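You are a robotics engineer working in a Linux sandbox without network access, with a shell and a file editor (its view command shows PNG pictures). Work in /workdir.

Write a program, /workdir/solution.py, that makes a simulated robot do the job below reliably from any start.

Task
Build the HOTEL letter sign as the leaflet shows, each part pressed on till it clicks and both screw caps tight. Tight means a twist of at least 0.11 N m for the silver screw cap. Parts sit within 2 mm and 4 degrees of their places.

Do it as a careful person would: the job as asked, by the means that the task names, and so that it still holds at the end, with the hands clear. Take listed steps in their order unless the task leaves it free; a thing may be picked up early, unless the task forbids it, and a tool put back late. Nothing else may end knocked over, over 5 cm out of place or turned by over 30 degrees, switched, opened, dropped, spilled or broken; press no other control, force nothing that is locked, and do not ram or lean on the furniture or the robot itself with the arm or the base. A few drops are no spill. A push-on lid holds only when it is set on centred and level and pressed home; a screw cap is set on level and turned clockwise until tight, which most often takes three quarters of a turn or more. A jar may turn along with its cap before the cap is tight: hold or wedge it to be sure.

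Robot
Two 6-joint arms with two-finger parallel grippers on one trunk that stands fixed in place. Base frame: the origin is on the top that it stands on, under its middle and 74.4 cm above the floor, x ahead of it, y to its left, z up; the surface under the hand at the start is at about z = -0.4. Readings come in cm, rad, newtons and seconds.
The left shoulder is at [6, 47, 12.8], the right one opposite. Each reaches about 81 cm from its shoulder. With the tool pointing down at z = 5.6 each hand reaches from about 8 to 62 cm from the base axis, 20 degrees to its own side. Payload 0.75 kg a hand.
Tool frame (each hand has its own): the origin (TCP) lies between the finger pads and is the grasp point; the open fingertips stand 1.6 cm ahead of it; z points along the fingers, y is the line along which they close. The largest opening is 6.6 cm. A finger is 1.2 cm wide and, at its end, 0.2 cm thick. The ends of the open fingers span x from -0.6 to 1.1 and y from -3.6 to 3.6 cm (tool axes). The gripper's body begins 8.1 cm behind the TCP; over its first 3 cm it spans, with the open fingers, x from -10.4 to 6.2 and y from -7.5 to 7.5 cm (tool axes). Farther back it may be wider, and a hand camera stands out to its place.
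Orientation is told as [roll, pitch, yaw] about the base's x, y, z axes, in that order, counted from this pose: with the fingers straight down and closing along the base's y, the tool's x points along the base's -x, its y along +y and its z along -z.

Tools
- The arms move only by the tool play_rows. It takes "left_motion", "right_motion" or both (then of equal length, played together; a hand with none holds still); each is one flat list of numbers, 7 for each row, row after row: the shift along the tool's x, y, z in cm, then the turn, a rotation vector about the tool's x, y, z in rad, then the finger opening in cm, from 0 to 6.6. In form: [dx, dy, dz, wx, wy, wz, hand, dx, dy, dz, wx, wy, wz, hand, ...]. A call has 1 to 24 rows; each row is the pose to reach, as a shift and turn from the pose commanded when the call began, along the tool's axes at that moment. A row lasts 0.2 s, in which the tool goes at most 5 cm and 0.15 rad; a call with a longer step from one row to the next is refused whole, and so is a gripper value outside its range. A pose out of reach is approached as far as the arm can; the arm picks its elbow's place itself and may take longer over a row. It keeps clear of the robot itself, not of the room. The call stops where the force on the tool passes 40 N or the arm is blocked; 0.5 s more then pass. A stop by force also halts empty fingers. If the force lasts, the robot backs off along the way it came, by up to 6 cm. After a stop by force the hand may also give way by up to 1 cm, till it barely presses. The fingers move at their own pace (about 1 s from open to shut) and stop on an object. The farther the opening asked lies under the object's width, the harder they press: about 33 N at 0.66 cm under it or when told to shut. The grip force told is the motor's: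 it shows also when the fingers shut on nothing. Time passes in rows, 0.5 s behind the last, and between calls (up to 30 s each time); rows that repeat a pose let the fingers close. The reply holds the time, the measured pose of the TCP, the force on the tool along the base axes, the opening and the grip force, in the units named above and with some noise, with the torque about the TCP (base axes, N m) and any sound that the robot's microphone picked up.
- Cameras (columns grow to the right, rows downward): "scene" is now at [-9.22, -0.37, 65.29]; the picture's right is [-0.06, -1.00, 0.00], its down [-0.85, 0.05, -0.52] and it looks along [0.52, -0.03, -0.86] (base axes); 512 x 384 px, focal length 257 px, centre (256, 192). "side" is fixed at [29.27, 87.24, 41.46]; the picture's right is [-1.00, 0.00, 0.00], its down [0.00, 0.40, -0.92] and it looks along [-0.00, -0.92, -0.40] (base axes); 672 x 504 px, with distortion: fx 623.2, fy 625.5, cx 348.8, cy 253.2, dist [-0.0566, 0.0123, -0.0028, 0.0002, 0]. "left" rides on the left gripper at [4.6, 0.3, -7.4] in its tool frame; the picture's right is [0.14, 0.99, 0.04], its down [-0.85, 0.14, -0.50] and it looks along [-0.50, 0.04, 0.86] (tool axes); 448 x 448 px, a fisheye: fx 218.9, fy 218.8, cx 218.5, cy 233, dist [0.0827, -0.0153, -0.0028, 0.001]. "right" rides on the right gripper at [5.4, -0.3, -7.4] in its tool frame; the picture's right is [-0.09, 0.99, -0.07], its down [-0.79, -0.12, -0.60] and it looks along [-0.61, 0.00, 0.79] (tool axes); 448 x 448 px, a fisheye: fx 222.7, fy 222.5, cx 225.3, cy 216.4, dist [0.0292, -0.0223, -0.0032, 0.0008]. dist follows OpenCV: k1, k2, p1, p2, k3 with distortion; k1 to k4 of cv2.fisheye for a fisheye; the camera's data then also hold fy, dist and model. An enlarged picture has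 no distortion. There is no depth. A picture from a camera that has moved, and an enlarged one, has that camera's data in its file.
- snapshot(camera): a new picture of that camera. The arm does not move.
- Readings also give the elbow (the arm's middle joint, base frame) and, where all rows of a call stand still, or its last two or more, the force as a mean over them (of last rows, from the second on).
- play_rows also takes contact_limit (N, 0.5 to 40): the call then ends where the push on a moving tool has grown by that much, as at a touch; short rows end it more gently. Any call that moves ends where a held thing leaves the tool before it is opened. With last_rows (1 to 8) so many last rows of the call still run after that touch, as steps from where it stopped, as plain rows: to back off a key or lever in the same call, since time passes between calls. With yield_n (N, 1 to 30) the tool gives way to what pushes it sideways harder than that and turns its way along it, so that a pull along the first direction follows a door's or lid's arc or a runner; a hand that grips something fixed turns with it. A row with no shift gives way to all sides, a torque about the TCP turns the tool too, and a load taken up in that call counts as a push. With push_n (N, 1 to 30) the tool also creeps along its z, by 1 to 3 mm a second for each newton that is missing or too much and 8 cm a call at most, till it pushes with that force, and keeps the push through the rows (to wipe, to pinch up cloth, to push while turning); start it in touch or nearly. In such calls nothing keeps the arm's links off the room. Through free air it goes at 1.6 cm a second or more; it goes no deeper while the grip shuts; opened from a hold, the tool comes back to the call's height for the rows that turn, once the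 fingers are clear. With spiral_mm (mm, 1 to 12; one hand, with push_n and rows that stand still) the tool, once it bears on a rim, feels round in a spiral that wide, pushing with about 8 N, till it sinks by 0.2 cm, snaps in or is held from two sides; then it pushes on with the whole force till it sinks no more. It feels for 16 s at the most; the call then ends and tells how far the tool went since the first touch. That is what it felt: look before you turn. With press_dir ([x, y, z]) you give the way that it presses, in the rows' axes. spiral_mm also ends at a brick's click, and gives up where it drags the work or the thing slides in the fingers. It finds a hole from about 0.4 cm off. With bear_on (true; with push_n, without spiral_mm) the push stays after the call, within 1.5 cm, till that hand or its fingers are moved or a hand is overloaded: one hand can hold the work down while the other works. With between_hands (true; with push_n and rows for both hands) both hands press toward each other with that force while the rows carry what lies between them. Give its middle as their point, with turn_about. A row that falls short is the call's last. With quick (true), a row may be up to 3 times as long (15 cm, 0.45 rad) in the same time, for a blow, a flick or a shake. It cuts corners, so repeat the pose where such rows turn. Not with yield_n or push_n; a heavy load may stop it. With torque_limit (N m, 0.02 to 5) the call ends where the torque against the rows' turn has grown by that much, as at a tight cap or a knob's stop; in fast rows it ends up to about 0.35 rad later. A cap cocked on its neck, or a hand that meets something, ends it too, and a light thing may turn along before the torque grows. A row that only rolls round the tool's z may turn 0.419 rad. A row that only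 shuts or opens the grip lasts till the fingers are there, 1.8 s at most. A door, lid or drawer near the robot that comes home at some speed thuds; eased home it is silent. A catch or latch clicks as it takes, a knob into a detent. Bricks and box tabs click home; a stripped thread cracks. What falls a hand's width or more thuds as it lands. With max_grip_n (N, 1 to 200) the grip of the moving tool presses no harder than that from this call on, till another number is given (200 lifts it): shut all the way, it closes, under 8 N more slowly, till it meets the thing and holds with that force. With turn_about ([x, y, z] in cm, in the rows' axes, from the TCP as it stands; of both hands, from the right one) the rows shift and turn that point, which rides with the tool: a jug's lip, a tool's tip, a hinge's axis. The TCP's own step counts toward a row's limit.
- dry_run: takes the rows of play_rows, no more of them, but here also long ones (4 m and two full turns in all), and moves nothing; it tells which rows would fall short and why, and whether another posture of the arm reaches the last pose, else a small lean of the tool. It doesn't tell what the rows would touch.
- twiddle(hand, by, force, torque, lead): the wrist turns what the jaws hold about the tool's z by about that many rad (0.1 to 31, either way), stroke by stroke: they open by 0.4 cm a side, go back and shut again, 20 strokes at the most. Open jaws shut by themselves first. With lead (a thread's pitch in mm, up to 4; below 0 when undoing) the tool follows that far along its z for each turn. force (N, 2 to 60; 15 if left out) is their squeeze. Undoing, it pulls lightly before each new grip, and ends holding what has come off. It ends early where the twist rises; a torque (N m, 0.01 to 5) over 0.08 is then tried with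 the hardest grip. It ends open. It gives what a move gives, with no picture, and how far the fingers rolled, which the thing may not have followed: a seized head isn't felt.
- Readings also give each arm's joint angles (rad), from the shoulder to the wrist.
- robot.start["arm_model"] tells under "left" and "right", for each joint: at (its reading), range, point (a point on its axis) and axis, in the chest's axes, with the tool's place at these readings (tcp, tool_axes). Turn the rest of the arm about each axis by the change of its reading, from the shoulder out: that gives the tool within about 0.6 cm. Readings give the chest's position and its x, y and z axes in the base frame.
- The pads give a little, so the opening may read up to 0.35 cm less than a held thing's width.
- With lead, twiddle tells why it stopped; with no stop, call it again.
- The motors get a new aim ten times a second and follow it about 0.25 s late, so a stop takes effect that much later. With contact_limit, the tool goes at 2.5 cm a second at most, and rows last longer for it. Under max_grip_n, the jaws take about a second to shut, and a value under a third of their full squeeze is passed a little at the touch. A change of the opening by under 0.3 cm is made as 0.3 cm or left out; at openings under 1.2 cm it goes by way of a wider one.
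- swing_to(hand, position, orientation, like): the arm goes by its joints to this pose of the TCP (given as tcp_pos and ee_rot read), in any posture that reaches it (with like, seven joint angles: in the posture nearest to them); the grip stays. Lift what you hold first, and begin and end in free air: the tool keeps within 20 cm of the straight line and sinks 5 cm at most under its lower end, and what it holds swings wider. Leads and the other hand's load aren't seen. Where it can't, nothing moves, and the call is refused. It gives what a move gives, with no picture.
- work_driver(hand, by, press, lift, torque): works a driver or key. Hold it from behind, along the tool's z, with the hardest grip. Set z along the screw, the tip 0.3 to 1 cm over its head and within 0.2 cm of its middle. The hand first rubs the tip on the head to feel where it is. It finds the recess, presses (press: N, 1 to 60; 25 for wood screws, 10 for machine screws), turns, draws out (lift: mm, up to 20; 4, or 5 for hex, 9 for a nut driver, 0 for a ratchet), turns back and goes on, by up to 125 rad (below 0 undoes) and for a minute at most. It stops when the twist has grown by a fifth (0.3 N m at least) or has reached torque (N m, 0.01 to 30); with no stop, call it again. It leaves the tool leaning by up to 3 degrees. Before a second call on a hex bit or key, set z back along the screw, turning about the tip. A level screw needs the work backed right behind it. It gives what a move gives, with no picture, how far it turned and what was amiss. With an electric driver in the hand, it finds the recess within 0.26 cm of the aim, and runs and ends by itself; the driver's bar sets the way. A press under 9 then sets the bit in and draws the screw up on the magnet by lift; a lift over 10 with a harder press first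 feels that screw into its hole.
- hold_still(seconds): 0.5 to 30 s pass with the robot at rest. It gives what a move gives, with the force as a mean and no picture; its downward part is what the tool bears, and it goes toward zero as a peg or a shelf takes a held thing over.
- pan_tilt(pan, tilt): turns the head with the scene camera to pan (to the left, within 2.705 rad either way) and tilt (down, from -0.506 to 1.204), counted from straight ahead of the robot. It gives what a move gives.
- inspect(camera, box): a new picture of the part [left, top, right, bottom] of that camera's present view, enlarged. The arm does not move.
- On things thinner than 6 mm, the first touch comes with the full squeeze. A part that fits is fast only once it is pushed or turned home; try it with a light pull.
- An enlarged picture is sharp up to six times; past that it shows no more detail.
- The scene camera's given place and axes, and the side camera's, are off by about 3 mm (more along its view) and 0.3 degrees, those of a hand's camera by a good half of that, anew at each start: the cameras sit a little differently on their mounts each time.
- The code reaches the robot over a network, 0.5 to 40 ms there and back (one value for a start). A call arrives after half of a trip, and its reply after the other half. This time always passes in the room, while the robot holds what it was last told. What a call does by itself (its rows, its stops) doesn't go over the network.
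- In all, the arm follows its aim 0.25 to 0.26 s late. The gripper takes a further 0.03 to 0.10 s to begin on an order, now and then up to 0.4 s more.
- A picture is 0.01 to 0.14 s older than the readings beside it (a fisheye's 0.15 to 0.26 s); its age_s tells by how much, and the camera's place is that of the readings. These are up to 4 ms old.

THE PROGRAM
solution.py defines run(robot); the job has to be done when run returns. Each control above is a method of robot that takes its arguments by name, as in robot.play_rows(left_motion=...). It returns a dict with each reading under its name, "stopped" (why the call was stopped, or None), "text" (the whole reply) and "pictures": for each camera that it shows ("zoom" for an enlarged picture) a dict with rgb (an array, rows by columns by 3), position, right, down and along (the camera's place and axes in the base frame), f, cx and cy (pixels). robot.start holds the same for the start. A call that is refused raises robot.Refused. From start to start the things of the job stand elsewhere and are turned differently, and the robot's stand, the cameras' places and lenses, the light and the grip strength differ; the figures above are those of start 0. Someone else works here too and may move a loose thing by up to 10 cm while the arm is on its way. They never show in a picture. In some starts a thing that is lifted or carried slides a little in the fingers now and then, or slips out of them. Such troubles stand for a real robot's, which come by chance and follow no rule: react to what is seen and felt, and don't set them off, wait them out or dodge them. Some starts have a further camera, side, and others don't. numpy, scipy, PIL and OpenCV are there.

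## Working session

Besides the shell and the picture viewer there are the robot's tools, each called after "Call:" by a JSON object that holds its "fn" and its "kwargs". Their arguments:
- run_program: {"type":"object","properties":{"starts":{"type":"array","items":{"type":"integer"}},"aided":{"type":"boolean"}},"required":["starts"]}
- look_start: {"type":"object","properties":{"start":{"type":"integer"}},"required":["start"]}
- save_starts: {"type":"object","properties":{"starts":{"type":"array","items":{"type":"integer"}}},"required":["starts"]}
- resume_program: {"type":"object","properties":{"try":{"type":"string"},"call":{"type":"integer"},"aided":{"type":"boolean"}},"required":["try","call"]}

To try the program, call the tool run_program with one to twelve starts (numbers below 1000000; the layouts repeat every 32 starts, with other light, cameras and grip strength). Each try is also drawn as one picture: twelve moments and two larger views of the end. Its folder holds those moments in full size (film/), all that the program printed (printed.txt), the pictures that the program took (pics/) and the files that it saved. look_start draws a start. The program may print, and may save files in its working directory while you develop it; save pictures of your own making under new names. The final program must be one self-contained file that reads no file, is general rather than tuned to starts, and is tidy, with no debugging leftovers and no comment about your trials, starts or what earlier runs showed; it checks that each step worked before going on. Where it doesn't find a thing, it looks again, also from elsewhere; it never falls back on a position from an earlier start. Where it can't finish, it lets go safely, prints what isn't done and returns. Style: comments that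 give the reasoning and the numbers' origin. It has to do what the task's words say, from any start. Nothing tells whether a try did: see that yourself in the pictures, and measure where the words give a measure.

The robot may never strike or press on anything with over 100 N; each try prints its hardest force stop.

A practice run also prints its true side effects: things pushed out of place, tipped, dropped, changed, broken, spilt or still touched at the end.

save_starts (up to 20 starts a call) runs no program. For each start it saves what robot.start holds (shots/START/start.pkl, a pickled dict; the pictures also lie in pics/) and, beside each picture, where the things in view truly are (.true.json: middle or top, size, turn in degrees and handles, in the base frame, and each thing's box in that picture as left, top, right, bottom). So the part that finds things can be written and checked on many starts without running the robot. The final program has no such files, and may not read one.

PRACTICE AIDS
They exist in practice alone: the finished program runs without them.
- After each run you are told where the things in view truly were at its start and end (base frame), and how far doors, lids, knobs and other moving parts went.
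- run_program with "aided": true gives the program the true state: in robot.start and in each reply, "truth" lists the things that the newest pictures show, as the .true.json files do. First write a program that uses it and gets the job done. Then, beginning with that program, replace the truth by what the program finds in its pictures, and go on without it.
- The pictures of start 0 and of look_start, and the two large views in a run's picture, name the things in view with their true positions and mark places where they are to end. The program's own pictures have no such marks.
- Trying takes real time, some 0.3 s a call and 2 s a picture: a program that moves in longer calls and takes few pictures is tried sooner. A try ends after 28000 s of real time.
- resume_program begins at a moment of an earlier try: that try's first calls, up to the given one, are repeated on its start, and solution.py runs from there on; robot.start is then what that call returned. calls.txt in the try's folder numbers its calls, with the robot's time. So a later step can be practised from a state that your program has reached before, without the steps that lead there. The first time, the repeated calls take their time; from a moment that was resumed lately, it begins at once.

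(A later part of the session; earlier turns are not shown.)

```bash
cd /workdir && cat src/a_geom.py src/b_shapes.py
```

```text
"""Builds the HOTEL letter sign, in the order that its leaflet shows.

The plate lies in its stops. Five light modules go into its slots, LEDs up; the
five white letter blocks over the modules; the yellow faces onto the blocks'
pegs; the red bar into the groove; and the two screw caps onto the studs.

- Finding: the scene camera's enlarged pictures are joined to one, in which the
  outlines of the plate and the parts are sought and fitted.
- Reaching: the arms' readings are off by degrees, the seats have 0.3 mm of play.
  So each picture of a hand camera is also used to calibrate that arm.
- Fitting: a part is lowered onto its seat, stirred until it sinks in, let go,
  and pressed with the fingertips. It counts as done when its click is heard,
  a cap when the twist has risen.
- Mishaps: each step is checked. When a check fails, the robot sets down what it
  holds, looks over the bench anew, and goes on from what it sees there.
"""

import collections
import copy
import functools
import itertools

import cv2
import numpy as np
from scipy.optimize import linear_sum_assignment

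UP = np.array([0.0, 0.0, 1.0])


# --------------------------------------------------------------------------
# Poses (4 x 4 matrices; cm and rad throughout)
# --------------------------------------------------------------------------

def norm(v):
    return np.linalg.norm(v, axis=-1)


def unit(v):
    v = np.asarray(v, float)
    return v / np.maximum(norm(v), 1e-9)[..., None]


def ramp(value, zero, one):
    return np.clip((value - zero) / (one - zero), 0, 1)


def pose(shift=(0, 0, 0), turn=(0, 0, 0)):
    """The pose with that origin and that rotation vector (or matrix)."""
    T = np.eye(4)
    turn = np.asarray(turn, float)
    T[:3, :3] = turn if turn.ndim == 2 else cv2.Rodrigues(turn)[0]
    T[:3, 3] = shift
    return T


def flat(x, y, z, yaw):
    return pose((x, y, z), (0, 0, yaw))


def inv(T):
    return pose(-T[:3, :3].T @ T[:3, 3], T[:3, :3].T)


def apply(T, points):
    if T.ndim == 2:
        return np.asarray(points, float) @ T[:3, :3].T + T[:3, 3]
    return points @ T[:, :3, :3].transpose(0, 2, 1) + T[:, None, :3, 3]


def turn_of(R):
    return cv2.Rodrigues(np.ascontiguousarray(R[:3, :3]))[0].ravel()


def yaw_of(T):
    return np.arctan2(T[1, 0], T[0, 0])


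def tilt_of(T):
    return np.arccos(np.clip(T[2, 2], -1, 1))


def gap(A, B):
    """Shift and turn (in the outer frame's axes) that lead from A to B."""
    return np.r_[B[:3, 3] - A[:3, 3], turn_of(B[:3, :3] @ A[:3, :3].T)]


def moved(T, step):
    """The inverse of gap: moved(A, gap(A, B)) is B."""
    return pose(T[:3, 3] + step[:3], pose(turn=step[3:])[:3, :3] @ T[:3, :3])


def raised(T, height):
    return pose((0, 0, height)) @ T


def levelled(T):
    """T turned so that its axis nearest to the vertical is vertical."""
    k = np.argmax(abs(T[2, :3]))
    axis = np.cross(T[:3, k] * np.sign(T[2, k]), UP)
    return moved(T, np.r_[0, 0, 0, unit(axis) * np.arcsin(norm(axis))])


# --------------------------------------------------------------------------
# Pictures
# --------------------------------------------------------------------------

def edge_field(rgb, blur, least_contrast):
    """Edge directions as doubled-angle vectors, which cancel out in clutter."""
    smooth = cv2.GaussianBlur(rgb, (0, 0), 0.8)
    gx, gy = (cv2.Sobel(smooth, cv2.CV_32F, k, 1 - k, scale=0.125) for k in (1, 0))
    xx, yy, xy = (gx * gx).sum(2), (gy * gy).sum(2), (gx * gy).sum(2)
    floor = (least_contrast * (smooth.mean(2) + 30)) ** 2
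    field = np.dstack([yy - xx, -2 * xy]) / (xx + yy + floor)[..., None]
    return cv2.GaussianBlur(field, (0, 0), blur)


class View:
    """A picture with its lens and its camera's pose T."""

    def __init__(self, picture):
        self.rgb = np.asarray(picture["rgb"], np.float32)
        axes = np.array([picture[k] for k in ("right", "down", "along")], float).T
        self.T = pose(picture["position"], turn_of(axes))
        self.f = np.array([picture["f"], picture.get("fy", picture["f"])])
        # The cameras count from a pixel's corner, OpenCV from its middle.
        self.centre = np.array([picture["cx"], picture["cy"]]) - 0.5
        self.fisheye = picture["dist"] if picture.get("model") == "fisheye" else None
        self.usable = np.ones(self.rgb.shape[:2], np.uint8)

    def _bent(self, angle):
        k, a = self.fisheye, angle * angle
        return angle * (1 + a * (k[0] + a * (k[1] + a * (k[2] + a * k[3]))))

    def project(self, points):
        c = (points - self.T[:3, 3]) @ self.T[:3, :3]
        if self.fisheye is None:
            return c[..., :2] / np.maximum(c[..., 2:], 0.01) * self.f + self.centre
        r = np.maximum(norm(c[..., :2]), 1e-9)
        angle = np.minimum(np.arctan2(r, c[..., 2]), 1.6)
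        return c[..., :2] * (self._bent(angle) / r)[..., None] * self.f + self.centre

    def rising(self, T):
        """The step along the line of sight that lifts a pose by 1 cm."""
        return (T - self.T)[:3, 3] / (T - self.T)[2, 3]

    def on_level(self, pixels, z):
        """Where the rays of a pinhole picture meet the height z."""
        p = (np.asarray(pixels, float) - self.centre) / self.f
        rays = np.concatenate([p, np.ones_like(p[..., :1])], -1) @ self.T[:3, :3].T
        return self.T[:3, 3] + rays * ((z - self.T[2, 3]) / rays[..., 2])[..., None]

    def sample(self, pixels, image=None):
        """Colours (or the values of another image) at pixel positions."""
        image = self.rgb if image is None else image
        spots = np.asarray(pixels, np.float32).reshape(-1, 2)
        # cv2.remap takes no side longer than 32767.
        grid = np.resize(spots, (len(spots) // 512 + 1, 512, 2))
        values = cv2.remap(image, grid, None, cv2.INTER_LINEAR)
        values = values.reshape((-1,) + image.shape[2:])[:len(spots)]
        return values.reshape(np.shape(pixels)[:-1] + image.shape[2:])

    def shows(self, pixels):
        return self.sample(pixels, self.usable) > 0

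    def field(self):
        return edge_field(self.rgb, 1.5, 0.05) * self.usable[..., None]


# --------------------------------------------------------------------------
# Shapes. The sizes are those of a kit of medium size, measured by fitting
# these outlines to close-up pictures. A kit is larger or smaller as a whole,
# by a factor that the program finds for itself.
# --------------------------------------------------------------------------

SIZE = dict(
    plate_x=23.5, plate_y=6.5, plate_z=1.1,        # half length, half width, thickness
    pitch=7.8, row_y=1.4, groove_y=-4.8,           # letter spacing; letter and bar lines
    play=0.03, slot_z=0.46, groove_z=0.46,         # the recesses' clearance and depths
    stud_x=21.75, stud_y=-4.6, stud_r=0.27, stud_z=0.86,
    letter_x=2.8, letter_y=4.0,                    # half width, half height
    stem=1.9, beam=1.7, e_beam=2.2,                # stroke widths; end of the E's middle beam
    o_outer=1.6, o_inner=0.35,                     # the O's corner radii
    block_z=2.2, face_z=1.0,
    peg_y=3.05, peg_r=0.3, peg_z=0.5, hole_r=0.32,
    module_x=0.6, module_y=2.0, module_z=1.35,
    led_y=1.15, led_r=0.33, led_z=0.09, chip=0.23,
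    bar_x=0.6, bar_y=9.0, bar_z=1.7, module_bevel=0.1, bar_bevel=0.18,
    cap_r=1.065, cap_z=1.5,                        # of its flat top, which is what shows
    mat_x=38.89, mat_front=-8.83, mat_back=27.02, mat_z=0.85,
    leaflet_x=21.6, leaflet_y=27.4, leaflet_lean=0.52,
)
LETTERS = "HOTEL"
OUTER, INNER, SMOOTH, PRINTED = range(4)           # kinds of edges


def hull(bottom, top):
    """The six planes of the solid between two rectangles (x0, x1, y0, y1, z)."""
    a, b = np.array(bottom, float), np.array(top, float)
    lean = (b[:4] - a[:4]) / (b[4] - a[4])
    normals = unit([(-1, 0, lean[0]), (1, 0, -lean[1]), (0, -1, lean[2]), (0, 1, -lean[3]),
                    (0, 0, -1), (0, 0, 1)])
    through = [a[[0, 2, 4]], a[[1, 3, 4]]] * 2 + [a[[0, 2, 4]], b[[0, 2, 4]]]
    return np.c_[normals, -(normals * through).sum(1)]


def rectangle(x, y, hx, hy):
    return [(x - hx, y - hy), (x + hx, y - hy), (x + hx, y + hy), (x - hx, y + hy)]


def circle(x, y, r, n=16):
    return [(x + r * np.cos(a), y + r * np.sin(a)) for a in np.arange(n) * 2 * np.pi / n]


def rounded(hx, hy, r, n):
    return [(x + r * np.cos(a), y + r * np.sin(a))
            for k, (x, y) in enumerate(rectangle(0, 0, hx - r, hy - r))
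            for a in (k + 2 + np.linspace(0, 1, n)) * np.pi / 2]


class Shape:
    """Points along a thing's edges (for pictures) and the solids that fill it."""

    def __init__(self, step, bevel=0.0):
        self.step, self.bevel = step, bevel
        self.rows, self.hulls, self.corners = [], [], []

    def edge(self, a, b, normals, spans, kind):
        """An edge between two faces, given by their normals and their extent from it."""
        a, b = np.array(a, float), np.array(b, float)
        n = max(1, round(norm(b - a) / self.step))
        for u in (np.arange(n) + 0.5) / n:
            self.rows.append(np.r_[a + u * (b - a), (b - a) / n, np.ravel(normals),
                                   np.ravel(spans), kind])

    def wall(self, outline, z0, z1, foot=OUTER):
        """An upright wall; the material lies to the left of the outline."""
        p = np.c_[outline, np.zeros(len(outline))]
        along = np.roll(p, -1, 0) - p
        out = unit(np.cross(along, UP))
        height = UP * (z1 - z0)
        for i, a in enumerate(p + UP * z0):
            b = a + along[i]
            self.edge(a + height, b + height, (UP, out[i]), (-out[i], -height), OUTER)
            if foot == OUTER:
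                self.edge(a, b, (-UP, out[i]), (-out[i], height), OUTER)
            elif foot == INNER:
                self.edge(a, b, (UP, out[i]), (out[i], height), INNER)
            normals = (out[i - 1], out[i])
            if np.cross(*normals)[2] > 0:
                if np.dot(*normals) > 0.5:
                    self.edge(a, a + height, normals, unit((-along[i - 1], along[i])), SMOOTH)
                else:
                    self.edge(a, a + height, normals, (-along[i - 1], along[i]), OUTER)

    def mark(self, outline, z):
        p = np.c_[outline, np.full(len(outline), z)]
        for a, b in zip(p, np.roll(p, -1, 0)):
            out = unit(np.cross(b - a, UP))
            self.edge(a, b, (UP, UP), (-out, out), PRINTED)

    def box(self, x0, x1, y0, y1, z0, z1):
        self.hulls.append(hull((x0, x1, y0, y1, z0), (x0, x1, y0, y1, z1)))
        self.corners += itertools.product((x0, x1), (y0, y1), (z0, z1))
        return self

    def done(self, scale=1.0):
        rows = np.reshape(self.rows, (-1, 19))
        self.points, self.tangents = rows[:, :3] * scale, rows[:, 3:6] * scale
        self.normals = rows[:, 6:12].reshape(-1, 2, 3)
        self.spans = rows[:, 12:18].reshape(-1, 2, 3) * scale
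        self.kinds = rows[:, 18]
        self.hulls = np.reshape(self.hulls, (-1, 6, 4)) * [1, 1, 1, scale]
        self.corners = np.array(self.corners) * scale
        self.radius = norm(self.corners).max()
        self.half = abs(self.points).max(0, initial=0)
        # Points well inside: from any side, a picture shows the thing's colour there.
        tries = np.random.default_rng(0).uniform(-1, 1, (600, 3)) * self.half
        self.core = tries[self.distance(tries) < -0.3][:30]
        return self

    def distance(self, points):
        """A lower bound of the points' distance from the solid, negative inside."""
        return (self._along_normals(points) + self.hulls[..., 3]).max(-1).min(-1)

    def _along_normals(self, vectors):
        return np.tensordot(vectors, self.hulls[..., :3], (-1, -1))

    def entry(self, starts, rays):
        """After which share of its length each ray enters the solid; 1 if it doesn't."""
        rate = self._along_normals(rays) + 1e-12
        crossing = -(self._along_normals(starts) + self.hulls[..., 3]) / rate
        enter = np.where(rate < 0, crossing, 0).max(-1)
        leave = np.where(rate > 0, crossing, 1).min(-1)
        return np.where(enter < leave, enter, 1).min(-1)


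def letter_strokes(letter):
    """A letter's outlines, the rectangles that cover it, and its pegs' places."""
    x, y, stem, beam = (SIZE[k] for k in ("letter_x", "letter_y", "stem", "beam"))
    a, b, c, t, e = x - stem, y - beam, beam / 2, stem / 2, SIZE["e_beam"]
    px, py = x - t, SIZE["peg_y"]
    left, right, top, bottom = (-x, -a, -y, y), (a, x, -y, y), (-x, x, b, y), (-x, x, -y, -b)
    if letter == "H":
        return ([[(-x, -y), (-a, -y), (-a, -c), (a, -c), (a, -y), (x, -y), (x, y), (a, y),
                  (a, c), (-a, c), (-a, y), (-x, y)]],
                [left, right, (-x, x, -c, c)], [(-px, py), (px, -py)])
    if letter == "O":
        cut = SIZE["o_outer"] / 2
        return ([rounded(x, y, SIZE["o_outer"], 7), rounded(a, b, SIZE["o_inner"], 3)[::-1]],
                [(-x, -a, cut - y, y - cut), (a, x, cut - y, y - cut),
                 (cut - x, x - cut, b, y), (cut - x, x - cut, -y, -b)], [(0, y - c), (0, c - y)])
    if letter == "T":
        return ([[(-t, -y), (t, -y), (t, b), (x, b), (x, y), (-x, y), (-x, b), (-t, b)]],
                [(-t, t, -y, y), top], [(0, py), (0, -py)])
    if letter == "E":
        return ([[(-x, -y), (x, -y), (x, -b), (-a, -b), (-a, -c), (e, -c), (e, c), (-a, c),
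                  (-a, b), (x, b), (x, y), (-x, y)]],
                [left, top, bottom, (-x, e, -c, c)], [(-px, py), (-px, -py)])
    return ([[(-x, -y), (x, -y), (x, -b), (-a, -b), (-a, y), (-x, y)]],
            [left, bottom], [(-px, py), (px, c - y)])


def letter_shape(letter, kind):
    shape, z = Shape(0.2), SIZE[kind + "_z"] / 2
    outlines, strokes, pegs = letter_strokes(letter)
    for outline in outlines:
        shape.wall(outline, -z, z)
    for stroke in strokes:
        shape.box(*stroke, -z, z)
    r = SIZE["peg_r"]
    for x, y in pegs if kind == "block" else ():
        shape.box(x - r, x + r, y - r, y + r, z, z + SIZE["peg_z"])
    return shape


def brick_shape(kind):
    x, y, z = SIZE[kind + "_x"], SIZE[kind + "_y"], SIZE[kind + "_z"] / 2
    shape = Shape(0.12 if kind == "module" else 0.2, SIZE[kind + "_bevel"])
    shape.wall(rectangle(0, 0, x, y), -z, z)
    shape.box(-x, x, -y, y, -z, z)
    if kind == "module":
        shape.mark(rectangle(0, 0, SIZE["chip"], SIZE["chip"]), z)
        for side in (-1, 1):
            shape.mark(circle(0, side * SIZE["led_y"], SIZE["led_r"]), z + SIZE["led_z"] / 2)
    return shape


def cap_shape():
    shape, r, z = Shape(0.12), SIZE["cap_r"], SIZE["cap_z"] / 2
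    shape.wall(circle(0, 0, r, 48), -z, z)
    for a in np.radians((15, 35, 55, 75)):
        shape.box(-r * np.cos(a), r * np.cos(a), -r * np.sin(a), r * np.sin(a), -z, z)
    return shape


def holes_shape(kind, letter):
    """The holes in the underside of a letter or cap, as they would show on top were it flipped."""
    shape, z = Shape(0.06), SIZE[kind + "_z"] / 2
    if kind == "block":
        x = slot_x(LETTERS.index(letter)) - (LETTERS.index(letter) - 2) * SIZE["pitch"]
        holes = [rectangle(x, 0, SIZE["module_x"] + SIZE["play"], SIZE["module_y"] + SIZE["play"])]
    else:
        holes = [circle(x, y, SIZE["hole_r"]) for x, y in (letter_strokes(letter)[2] if letter else [(0, 0)])]
    for hole in holes:
        shape.mark(hole @ flip(letter)[:2, :2], z)
    return shape.box(0, 0.01, 0, 0.01, 0, 0.01)


def flip(letter):
    """The half turn that lays a part upside down and keeps its outline, unless it is an L."""
    return pose(turn=(np.pi, 0, 0) if letter == "E" else (0, np.pi, 0))


def slot_x(i):
    """A module sits under its letter's left stem, or under the T's only one."""
    stem = 0 if LETTERS[i] == "T" else SIZE["stem"] / 2 - SIZE["letter_x"]
    return (i - 2) * SIZE["pitch"] + stem


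def plate_shape():
    """The plate: origin in the middle of its top, x as one reads, y up the letters."""
    s, shape = SIZE, Shape(0.2)
    x, y, z = s["plate_x"], s["plate_y"], s["plate_z"]
    shape.wall(rectangle(0, 0, x, y), -z, 0)
    slots = [rectangle(slot_x(i), s["row_y"], s["module_x"] + s["play"], s["module_y"] + s["play"])
             for i in range(5)]
    groove = [rectangle(0, s["groove_y"], s["bar_y"] + s["play"], s["bar_x"] + s["play"])]
    y0 = -y
    for recesses, depth in ((groove, s["groove_z"]), (slots, s["slot_z"])):
        x0, low, high = -x, recesses[0][0][1], recesses[0][2][1]
        shape.box(-x, x, y0, low, -z, 0)
        for recess in recesses:
            shape.wall(recess[::-1], -depth, 0, foot=INNER)
            shape.box(x0, recess[0][0], low, high, -z, 0)
            x0 = recess[1][0]
        shape.box(x0, x, low, high, -z, 0).box(-x, x, low, high, -z, -depth)
        y0 = high
    shape.box(-x, x, y0, y, -z, 0)
    for side in (-1, 1):
        x, y, r = side * s["stud_x"], s["stud_y"], s["stud_r"]
        shape.wall(circle(x, y, r, 12), 0, s["stud_z"])
        shape.box(x - r * 0.7, x + r * 0.7, y - r * 0.7, y + r * 0.7, 0, s["stud_z"])
    return shape


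def mat_shape():
    """The wooden mat with the plate's four corner stops, in the plate's frame."""
    s, shape = SIZE, Shape(0.3)
    x, front, back, top = s["mat_x"], s["mat_front"], s["mat_back"], -s["plate_z"]
    shape.wall([(-x, front), (x, front), (x, back), (-x, back)], top - s["mat_z"], top)
    shape.box(-x, x, front, back, top - s["mat_z"], top)
    for x, y in rectangle(0, 0, s["plate_x"] - 0.6, s["plate_y"] - 0.6):
        shape.box(x - 1.7, x + 1.7, y - 1.7, y + 1.7, top, -0.3)
    return shape


def kit_shapes(scale):
    shapes = {("plate", ""): plate_shape(), ("mat", ""): mat_shape(), ("cap", ""): cap_shape(),
              ("module", ""): brick_shape("module"), ("bar", ""): brick_shape("bar")}
    for kind, letter in itertools.product(("block", "face"), LETTERS):
        shapes[kind, letter] = letter_shape(letter, kind)
    for key in [("cap", ""), *itertools.product(("block", "face"), "HOTE")]:
        shapes[(*key, "holes")] = holes_shape(*key)
    return {key: shape.done(scale) for key, shape in shapes.items()}


class Body:
    """A shape at a pose."""

    def __init__(self, shape, T, kind="", letter=""):
        self.shape, self.T, self.kind, self.letter = shape, T, kind, letter
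        # For the four long faces of a module or bar, from its z on: known
        # to be the top (1), known not to be (-1), or not known (0).
        self.tops = np.zeros(4)
        self.seat = None                           # the number of the seat that it was put into
        self.fast, self.doubts = False, 0          # clicked or tight there; vain attempts at that
        self.bottomed = False                      # the last press found it all the way down
        self.twists = []                           # the torques read while a cap was turned
        self.was_fast = False                      # until something nearby was heard to come loose

    def at(self, T):
        twin = copy.copy(self)
        twin.T = T
        return twin

    def points(self):
        return apply(self.T, self.shape.points)

    def distance(self, points):
        return self.shape.distance(apply(inv(self.T), points))

    def entry(self, starts, rays):
        return self.shape.entry(apply(inv(self.T), starts), rays @ self.T[:3, :3])


class Relief:
    """The height of the bench and of what stands on it, on a grid."""

    CELL, CORNER, CELLS = 0.125, np.array([-10, -70]), np.array([680, 1120])

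    def __init__(self, heights, bodies):
        self.heights = np.array(np.broadcast_to(heights, self.CELLS), np.float32)
        self.widened = {0: self.heights}
        for body in bodies:
            xs, ys = self._cells(apply(body.T, body.shape.corners))
            for x in range(xs.min(), xs.max() + 1, 20):
                patch = np.s_[x:min(x + 20, xs.max() + 1), ys.min():ys.max() + 1]
                tops = 40 - 50 * body.entry(self.points(40, patch), -50 * UP)
                self.heights[patch] = np.maximum(self.heights[patch], tops)

    @classmethod
    def points(cls, z, patch=np.s_[:680, :1120]):
        x, y = np.mgrid[patch] * cls.CELL + cls.CORNER[:, None, None]
        return np.dstack([x, y, np.full_like(x, z)])

    def _cells(self, points):
        return tuple(np.clip(((points[..., k] - self.CORNER[k]) / self.CELL + 0.5).astype(int),
                             0, self.CELLS[k] - 1) for k in (0, 1))

    def under(self, points, margin=0):
        """The greatest height within the margin of each point."""
        if margin not in self.widened:
            n = round(margin / self.CELL)
            disc = np.uint8(np.hypot(*np.mgrid[-n:n + 1, -n:n + 1]) < n + 0.3)
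            self.widened[margin] = cv2.dilate(self.heights, disc)
        return self.widened[margin][self._cells(points)]

    def headroom(self, points, margin=0):
        """How far a set of points (or each of many sets) stays above it all."""
        return (points[..., 2] - self.under(points, margin)).min(-1)
```

```bash
cd /workdir && cat src/d_chain.py src/e_arm.py
```

```text
# --------------------------------------------------------------------------
# The arms
# --------------------------------------------------------------------------

DOWN = np.diag([-1.0, 1.0, -1.0])                  # the tool's axes at roll = pitch = yaw = 0


def spun(axis, angle):
    c, s = np.cos(angle), np.sin(angle)
    if axis == "x":
        return np.array([[1, 0, 0], [0, c, -s], [0, s, c]])
    if axis == "y":
        return np.array([[c, 0, s], [0, 1, 0], [-s, 0, c]])
    return np.array([[c, -s, 0], [s, c, 0], [0, 0, 1]])


class Chain:
    """One arm's kinematics: waist, shoulder, elbow, forearm roll, wrist bend, wrist roll.

    With all angles at zero the arm points straight up, and the joints turn
    about z, y, y, z, y, z. Lengths and ranges come from the robot's model.
    """

    def __init__(self, model, chest):
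        points = np.array(model["point"]) + chest
        tool = pose(np.array(model["tcp"]) + chest, turn_of(np.array(model["tool_axes"]).T))
        self.shoulder = points[1]
        self.links = norm(np.diff([points[1], points[3], points[5], tool[:3, 3]], axis=0))
        real = [0, 1, 3, 4, 5, 6]                  # the model's third joint is a dummy
        q = self.angles(tool)
        signs = np.sign((self.frames(q)[1] * np.array(model["axis"])[real]).sum(1))
        room = np.array(model["range"])[real] - np.array(model["at"])[real, None]
        self.limits = np.sort(q[:, None] + signs[:, None] * room)

    def frames(self, q):
        """The tool's pose, and each joint's axis and place."""
        R, p, axes, places = np.eye(3), self.shoulder, [], []
        lengths = (0, self.links[0], self.links[1], 0, self.links[2], 0)
        for axis, angle, length in zip("zyyzyz", q, lengths):
            R = R @ spun(axis, angle)
            axes.append(R[:, "xyz".index(axis)])
            places.append(p)
            p = p + length * R[:, 2]
        return pose(p, R), np.array(axes), np.array(places)

    def tool(self, q):
        return self.frames(q)[0]

    def jacobian(self, q, point=None):
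        T, axes, places = self.frames(q)
        return np.c_[np.cross(axes, (T[:3, 3] if point is None else point) - places), axes].T

    def leverage(self, q):
        """The lever (cm) that the hand's weight, some 12 cm behind the TCP, has on each joint."""
        T, axes, places = self.frames(q)
        arms = T[:3, 3] - 12 * T[:3, 2] - places
        return axes[:, 1] * arms[:, 0] - axes[:, 0] * arms[:, 1]

    def angles(self, T, least_bend=0.0):
        """The joint angles for a tool pose, or for each of many."""
        upper, fore, hand = self.links
        x, y, z = (T[..., :3, 3] - hand * T[..., :3, 2] - self.shoulder).T
        waist = np.arctan2(y, x)
        elbow = np.arccos(np.clip((x * x + y * y + z * z - upper ** 2 - fore ** 2)
                                  / (2 * upper * fore), -1, np.cos(least_bend)))
        shoulder = (np.arctan2(np.hypot(x, y), z)
                    - np.arctan2(fore * np.sin(elbow), upper + fore * np.cos(elbow)))
        # The rows of the tool's rotation, taken into the forearm's axes.
        a, b, c = (T[..., k, :3].T for k in range(3))
        a, b = a * np.cos(waist) + b * np.sin(waist), b * np.cos(waist) - a * np.sin(waist)
        pitch = shoulder + elbow
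        a, c = a * np.cos(pitch) - c * np.sin(pitch), c * np.cos(pitch) + a * np.sin(pitch)
        return np.array([waist, shoulder, elbow, np.arctan2(b[2], a[2]),
                         np.arccos(np.clip(c[2], -1, 1)), np.arctan2(c[1], -c[0])]).T

    def strain(self, poses):
        """0 for easy poses, up to 1 for a stretched arm or wrist, for an arm near the head's
        pole (on the base's axis) and for a hand near its own foot; infinite beyond that."""
        q, foot = self.angles(poses), self.shoulder[:2]
        way = poses[:, :2, 3] - self.links[2] * poses[:, :2, 2] - foot
        from_pole = norm(foot + unit(way) * np.clip(-unit(way) @ foot, 0, norm(way))[:, None])
        # By dry_run, the fingers' roots keep 14 cm from the foot's axis, 18 cm with the hand turned.
        from_foot = norm(poses[:, :2, 3] - 5.5 * poses[:, :2, 2] - foot) - 4 * ramp(abs(q[:, 5]), 0, 0.7)
        spare = np.minimum(q - self.limits[:, 0], self.limits[:, 1] - q)
        shares = np.array([ramp(q[:, 2], 0.8, 0.45) ** 2, ramp(q[:, 4], 0.7, 0.35),
                           ramp(from_pole, 14, 7), ramp(from_foot, 17, 15)])
        possible = (spare > (0.2, 0.08, 0.2, 1.0, 0.12, 0.3)).all(1) & (shares < 1).all(0)
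        return np.where(possible, shares.sum(0) + 0.04 * abs(q[:, 5]), np.inf)


def read_pose(reply, hand):
    roll, pitch, yaw = reply[hand + "_ee_rot"]
    return pose(reply[hand + "_tcp_pos"],
                spun("z", yaw) @ spun("y", pitch) @ spun("x", roll) @ DOWN)


def roll_pitch_yaw(T):
    R = T[:3, :3] @ DOWN
    return [np.arctan2(R[2, 1], R[2, 2]), -np.arcsin(R[2, 0]), np.arctan2(R[1, 0], R[0, 0])]


class Calibration:
    """Learns from the hand camera where the tool truly is (a Kalman filter).

    The readings are off by several degrees, but in an orderly way: each joint
    has an offset and bends with its load. The rest of the state ties the base
    to the scene camera's picture of the bench, which is shifted, tilted and
    (as the kit's size is only estimated) scaled about that camera.
    """

    PARTS = dict(offset=[0.035] * 6, bend=[0.02] * 6, shift=[0.6] * 3, tilt=[0.003] * 3,
                 scale=[0.012], tool=[0.1] * 3 + [0.004] * 3, local=[0.08] * 3 + [0.004] * 3)

    def __init__(self, chain, mount, eye):
        self.chain, self.mount, self.eye = chain, mount, eye
        self.deviations = np.concatenate(list(self.PARTS.values()))
        self.state, self.covariance = 0 * self.deviations, np.diag(self.deviations ** 2)
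        self.last_q = np.zeros(6)

    def poses(self, q, state=None):
        """The true poses of the tool and of its camera."""
        offset, bend, shift, tilt, scale, tool, local = np.split(
            self.state if state is None else state, (6, 12, 15, 18, 19, 25))
        T = self.chain.tool(q + offset + bend * self.chain.leverage(q) / 40)
        p = T[:3, 3]
        shift = shift + np.cross(tilt, p - self.chain.shoulder) + scale * (p - self.eye)
        T = moved(T, np.r_[shift, tilt] + local) @ pose(tool[:3], tool[3:])
        return T, T @ pose(self.mount[:3, 3] * (1 + scale), self.mount[:3, :3])

    def angles(self, T):
        """The readings at which the tool is truly at T, or as near as the arm gets."""
        read = T
        for _ in range(5):
            q = self.chain.angles(read, 0.2)
            read = self.chain.tool(q) @ inv(self.poses(q)[0]) @ T
        return np.clip(self.chain.angles(read, 0.2), *(self.chain.limits + (0.04, -0.04)).T)

    def _rates(self, q):
        camera = self.poses(q)[1]
        return np.array([gap(camera, self.poses(q, self.state + step)[1]) / 1e-3
                         for step in 1e-3 * np.eye(len(self.state))]).T

    def expect(self, q):
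        """The camera's pose and its covariance. What was learnt locally fades with distance."""
        keep = np.ones(len(self.state))
        keep[-6:] = 0.9 * np.exp(-norm(q - self.last_q) / 0.5)
        self.state, self.last_q = self.state * keep, q
        self.covariance = (self.covariance * np.outer(keep, keep)
                           + np.diag((1 - keep ** 2) * self.deviations ** 2))
        H = self._rates(q)
        return self.poses(q)[1], H @ self.covariance @ H.T

    def learn(self, q, camera, information):
        H, P = self._rates(q), self.covariance
        S = H @ P @ H.T
        for _ in range(3):
            self.state = self.state + P @ H.T @ np.linalg.solve(S, gap(self.poses(q)[1], camera))
        self.covariance = P - P @ H.T @ np.linalg.solve(np.eye(6) + information @ S, information) @ H @ P


# A finger's cross-sections (x0, x1, inner y, outer y, z) in the tool's frame,
# y counted from half the opening; measured in the hand and side cameras'
# pictures. The fingers meet at their tips only.
FINGER = [(-0.15, 0.85, 0.0, 0.1, 1.55), (-0.7, 1.15, 0.15, 0.78, 0.05),
          (-1.82, 1.75, 0.46, 2.15, -3.0), (-2.4, 2.5, 0.6, 2.7, -4.6), (-2.4, 2.6, 0.6, 2.7, -8.1)]
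# Cross-sections (x0, x1, half y, z) of the rest, from its outline in the scene camera's
# pictures: two each of the fingers' rail, the bracket and the hand camera, one of the wrist.
HAND = [(-3, 2.2, 7.7, -6.9), (-3, 2.2, 7.7, -10), (-11.2, -3, 2.7, -9.3), (-11.2, -3, 2.7, -14),
        (3, 6.3, 1.9, -6.5), (6.3, 7.2, 1.9, -7.8), (-4, 4, 4, -20)]
TIP = np.array([0.35, 0.0, 1.55])                  # midway between the fingertips
WIDEST = 6.6
# Each joint sticks until its aim is about this far away (measured in small steps).
DEAD_BAND = np.array([0.008, 0.02, -0.02, 0.008, 0.008, 0.012])
STIFFNESS = np.array([3440, 21200, 18200, 800, 2960, 800])  # N cm/rad, measured by pressing
ROUND = np.array([(np.cos(1.3 * i), np.sin(1.3 * i), 0) for i in range(18)])  # rows; a turn a second


def finger_corners(opening, side):
    """The corners of one finger's cross-sections, inner ones first."""
    return np.array([[(x, side * (opening / 2 + y), z) for y in (y0, y1) for x in (x0, x1)]
                     for x0, x1, y0, y1, z in FINGER])


def hand_points(opening):
    """Points on the last 4.5 cm of the fingers, and coarser ones on the rest of the hand."""
    ends, rest = [], []
    for side in (-1, 1):
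        corners = finger_corners(opening, side)
        rings = np.hstack([corners, (corners[:, ::2] + corners[:, 1::2]) / 2])
        ends += [*np.linspace(rings[0], rings[1], 5)[:-1], *np.linspace(rings[1], rings[2], 5)]
        rest += list(corners[3:])
    for x0, x1, y, z in HAND:
        outline = np.array([(x0, -y, z), (x1, -y, z), (x1, y, z), (x0, y, z)])
        rest += [np.linspace(a, b, int(norm(b - a) / 2.2) + 2)[1:] for a, b in zip(outline, np.roll(outline, 1, 0))]
    return np.vstack(ends), np.vstack(rest)


def backed(T, distance):
    return T @ pose((0, 0, -distance))


class Mishap(Exception):
    """Things are not as expected: time to let go, look over the bench and try anew."""


class Listener:
    """Passes calls on to the robot, and counts the catches heard to take and to come loose."""

    def __init__(self, robot):
        self.robot, self.start = robot, robot.start
        self.clicks = self.pops = 0

    def __getattr__(self, control):
        def call(**arguments):
            try:
                reply = getattr(self.robot, control)(**arguments)
            except self.robot.Refused as refusal:
                raise Mishap(str(refusal)) from refusal
            heard = str(reply.get("heard"))
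            self.clicks += heard.count("snap") + heard.count("click")
            self.pops += heard.count("pop")
            return reply
        return call


class Arm:
    """Moves one arm, and knows where its tool truly is."""

    def __init__(self, robot, name):
        self.robot, self.name = robot, name
        start = robot.start
        self.chain = Chain(start["arm_model"][name], np.array(start["chest position"]))
        # Drawn in like this, it hides nothing from the scene camera.
        self.rest = pose(self.chain.shoulder + (19, 0, 13), DOWN)
        self.fixes = self.stops = 0                # looks that gave its pose; stops since it last rested
        self.shunned = []                          # poses at which something has just gone wrong
        self.held = self.hold = self.grip = None   # the part in hand, its pose there, its width
        self.note(robot.hold_still(seconds=0.5))
        self.aim, self.opening = self.q, min(self.width, WIDEST)
        mount = inv(self.chain.tool(self.q)) @ self.snapshot().T
        self.calibration = Calibration(self.chain, mount, np.array(start["pictures"]["scene"]["position"]))

    def note(self, reply):
        self.force, self.torque = (np.array(reply[self.name + key]) for key in ("_contact_force", "_ft_torque"))
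        self.q = self.chain.angles(read_pose(reply, self.name))
        self.width = reply[self.name + "_gripper_width"]
        return reply

    @property
    def T(self):
        return self.calibration.poses(self.q)[0]

    @property
    def calibrated(self):
        return self.fixes >= 3

    def snapshot(self):
        return View(self.robot.snapshot(camera=self.name)["pictures"][self.name])

    def find_mount(self):
        """Corrects the camera's place on the hand by the outline of the open fingers."""
        view = self.snapshot()
        view.T = self.calibration.mount
        lines = []
        for side in (-1, 1):
            tip, _, root = finger_corners(self.width, side)[:3]
            lines += [(tip[0], root[0], 20), (tip[3], root[3], 20), (tip[0], tip[1], 6)]
        points = np.vstack([a + np.linspace(0.12, 0.8, n)[:, None] * (b - a) for a, b, n in lines])
        tangents = np.vstack([[unit(b - a)] * n for a, b, n in lines])
        fit = match(view, np.eye(4), points, tangents, spread(0.2, 1e-4))
        if fit.score > 0.5:
            self.calibration.mount = inv(fit.T) @ view.T
        return fit.score > 0.5

    def picture(self):
        """A picture of the hand camera, without the fingers and the lens's black corners."""
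        view = self.snapshot()
        view.T = self.calibration.mount
        view.usable[:] = 0
        cv2.circle(view.usable, np.int32(view.centre), int(1.2 * view.f[0]), 1, -1)
        for side in (-1, 1):
            corners = finger_corners(self.width, side)
            for a, b in zip(corners, corners[1:]):
                slices = view.project(np.linspace(a, b, 5))
                for pair in zip(slices, slices[1:]):
                    cv2.fillConvexPoly(view.usable, cv2.convexHull(np.int32(np.vstack(pair).round())), 0)
        view.usable = cv2.erode(view.usable, np.ones((7, 7)), borderValue=0)
        view.T = self.calibration.poses(self.q)[1]
        return view

    def look(self, landmarks, others=()):
        """Takes a picture and finds the camera's pose from the things in it."""
        view = self.picture()
        view.T, covariance = self.calibration.expect(self.q)
        expected, origin = view.T, pose(view.T[:3, 3])
        T = origin
        for first in (True, False):
            points, tangents = visible_edges(view, landmarks, others)
            view.T, points = expected, points - origin[:3, 3]
            fit = (match(view, T, points, tangents, 2 * covariance) if first else
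                   refine(view, points, tangents, T, origin, np.linalg.inv(2 * covariance), (3, 2, 2)))
            T = fit.T
            view.T = origin @ inv(T) @ expected
        # While the search is wide, a wrong pose may score up to 0.7.
        if fit.score > (0.5 if self.calibrated else 0.72):
            self.calibration.learn(self.q, view.T, fit.information / 2)
            self.fixes += 1
        else:
            view.T = expected
        return view

    def aim_for(self, q):
        """The aim that makes up for gravity's sag (fitted to the readings)."""
        upper, fore = np.sin(q[1]), np.sin(q[1] + q[2])
        return q - np.array([0, 0.016 * upper + 0.011 * fore, 0.0087 * fore, 0, 0, 0])

    def swing(self, q):
        """Goes to an absolute pose, after which the robot's aim is known exactly."""
        T = self.chain.tool(self.aim_for(q))
        self.note(self.robot.swing_to(hand=self.name, position=T[:3, 3].tolist(),
                                      orientation=list(map(float, roll_pitch_yaw(T)))))
        self.aim = self.aim_for(q)

    def play(self, aims, opening=None, step=4.5):
        """Plays rows through these joint aims, with more between them where a step (cm) is too long."""
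        self.opening = self.opening if opening is None else float(np.clip(opening, 0, WIDEST))
        path = []
        for a, b in zip([self.aim, *aims], aims):
            for n in itertools.count(int(abs(b - a).max() / 0.145) + 1):
                tools = [self.chain.tool(q) for q in np.linspace(a, b, n + 1)]
                sizes = norm(np.reshape(list(map(gap, tools, tools[1:])), (n, 2, 3)))
                if (sizes < (step, 0.145)).all():
                    break
            path += list(np.linspace(a, b, n + 1)[1:])
        for chunk in np.array_split(path, (len(path) + 23) // 24):
            back = inv(self.chain.tool(self.aim))
            rows = [np.r_[gap(pose(), back @ self.chain.tool(aim)), self.opening] for aim in chunk]
            reply = self.note(self.robot.play_rows(**{self.name + "_motion": np.ravel(rows).tolist()}))
            if reply["stopped"] or "out of reach" in reply["text"]:
                self.aim = self.q                  # as the robot has it after a stop
                self.stops += 1
                if "left the tool" in reply["text"]:
                    self.held = None
                raise Mishap(reply["stopped"] or "out of reach")
            self.aim = chunk[-1]
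            if self.robot.pops:
                raise Mishap("a fitted part has come loose")

    def go(self, poses, opening=None, step=2.0):
        aims = [self.aim_for(self.calibration.angles(T)) for T in poses]
        # The last row stands still: the hand camera's pictures are 0.25 s old.
        self.play(aims + aims[-1:], opening, step)

    def travel(self, goal, relief, opening=None):
        """Goes to a pose over all that is in the way, and over a part that someone may have moved there."""
        points = np.vstack([*hand_points(self.width), *hand_points(opening or self.width)])
        start = self.T
        clearance = 1.6 if norm((goal - start)[:2, 3]) < 6 else 4
        if self.held:
            # A load goes low in case it falls; yet it may slide by 8 mm, and sag if held off its middle.
            points = np.vstack([points, apply(self.hold, self.held.shape.points[::4])])
            clearance = 2 + 2 * ramp(norm(self.hold[:3, 3] - TIP), 0.5, 3)
        for height in min(start[2, 3], goal[2, 3]) + np.arange(0, 25, 1.5):
            ends = [raised(T, max(0, height - T[2, 3])) for T in (start, goal)]
            path = np.linspace(*map(self.calibration.angles, ends), 40)
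            poses = np.array([self.calibration.poses(q)[0] for q in path])
            room = relief.headroom(apply(poses, points), 1.25)
            if room.min() > clearance:
                break
        self.go([T for T, end in zip(ends, (start, goal)) if T[2, 3] > end[2, 3]] + [goal], opening, 4.0)

    def settle(self, T, within, tries, opening=None, give_up=np.inf):
        """Brings the tool to T, and tells how far off it is. The aim runs ahead by
        the joints' dead band, then swings through it and dies down, which leaves
        them near its middle; what remains is taken off the next try's aim."""
        q = self.calibration.angles(T)
        aim = self.aim_for(q)
        fading = np.array([1.5, -1.3, 1.1, -0.9, 0.7, -0.5, 0])[:, None]
        ahead = np.clip(3 * (q - self.q), -0.7 * abs(DEAD_BAND), 0.7 * abs(DEAD_BAND))
        approach = list(np.linspace(self.aim_for(self.q), aim, 4)[[1, 2, 3, 3]] + ahead)
        for attempt in range(tries):
            self.play(approach + list(aim + fading * DEAD_BAND), opening)
            error = norm(gap(self.T, T) * [1, 1, 0.5, 3, 3, 6])
            if not within < error < give_up:
                break
            aim, approach = aim + (q - self.q) / (attempt + 1.5), []
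        return error

    def tip_rates(self, q):
        return self.chain.jacobian(q, apply(self.chain.tool(q), TIP))

    def above(self, T, height):
        """The pose from which lower, along its arc about the shoulder, gets to T."""
        way = self.tip_rates(self.calibration.angles(T))[:3, 1]
        return pose(height * way / way[2]) @ T

    def lower(self, distance, force):
        """Lowers onto something by the shoulder alone: the other joints stay stuck,
        so nothing drifts sideways."""
        lever = -self.tip_rates(self.q)[2, 1]
        aim = self.aim.copy()
        aim[1] = self.aim_for(self.q)[1] + DEAD_BAND[1] + distance / lever + force * lever / STIFFNESS[1]
        self.play([*np.linspace(self.aim, aim, 7)[1:], aim])

    def push(self, forces, aim):
        """Plays rows that add these forces (N) at the fingertips to what the aim brings."""
        self.play(list(aim + forces @ self.tip_rates(self.q)[:3] / STIFFNESS))

    def stir(self):
        """Pushes round and round with a growing force, while the wrist rolls to and fro by a degree."""
        forces = np.linspace([1], [3.3], len(ROUND)) * ROUND
        rolls = np.outer(0.03 * np.sin(0.8 * np.arange(len(ROUND))), np.eye(6)[5])
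        self.push(np.pad(forces, ((0, 2), (0, 0))), self.aim + np.pad(rolls, ((0, 2), (0, 0))))

    def slide(self, shifts):
        """Pushes so that the fingertips, unless held up, make these level shifts."""
        rates = self.tip_rates(self.q)[:2]
        forces = np.array(shifts)[:, :2] @ np.linalg.inv(rates / STIFFNESS @ rates.T)
        self.push(np.insert(forces, 2, 0, 1), self.aim)

    def release(self, retreat=3.5):
        self.held = None
        self.play([self.aim] * 2, self.width + SLACK + 0.1)
        self.go([backed(self.T, retreat)])

    def offset_from(self, T):
        """How far the held part is from a pose."""
        return (self.T @ self.hold - T)[:3, 3]
```

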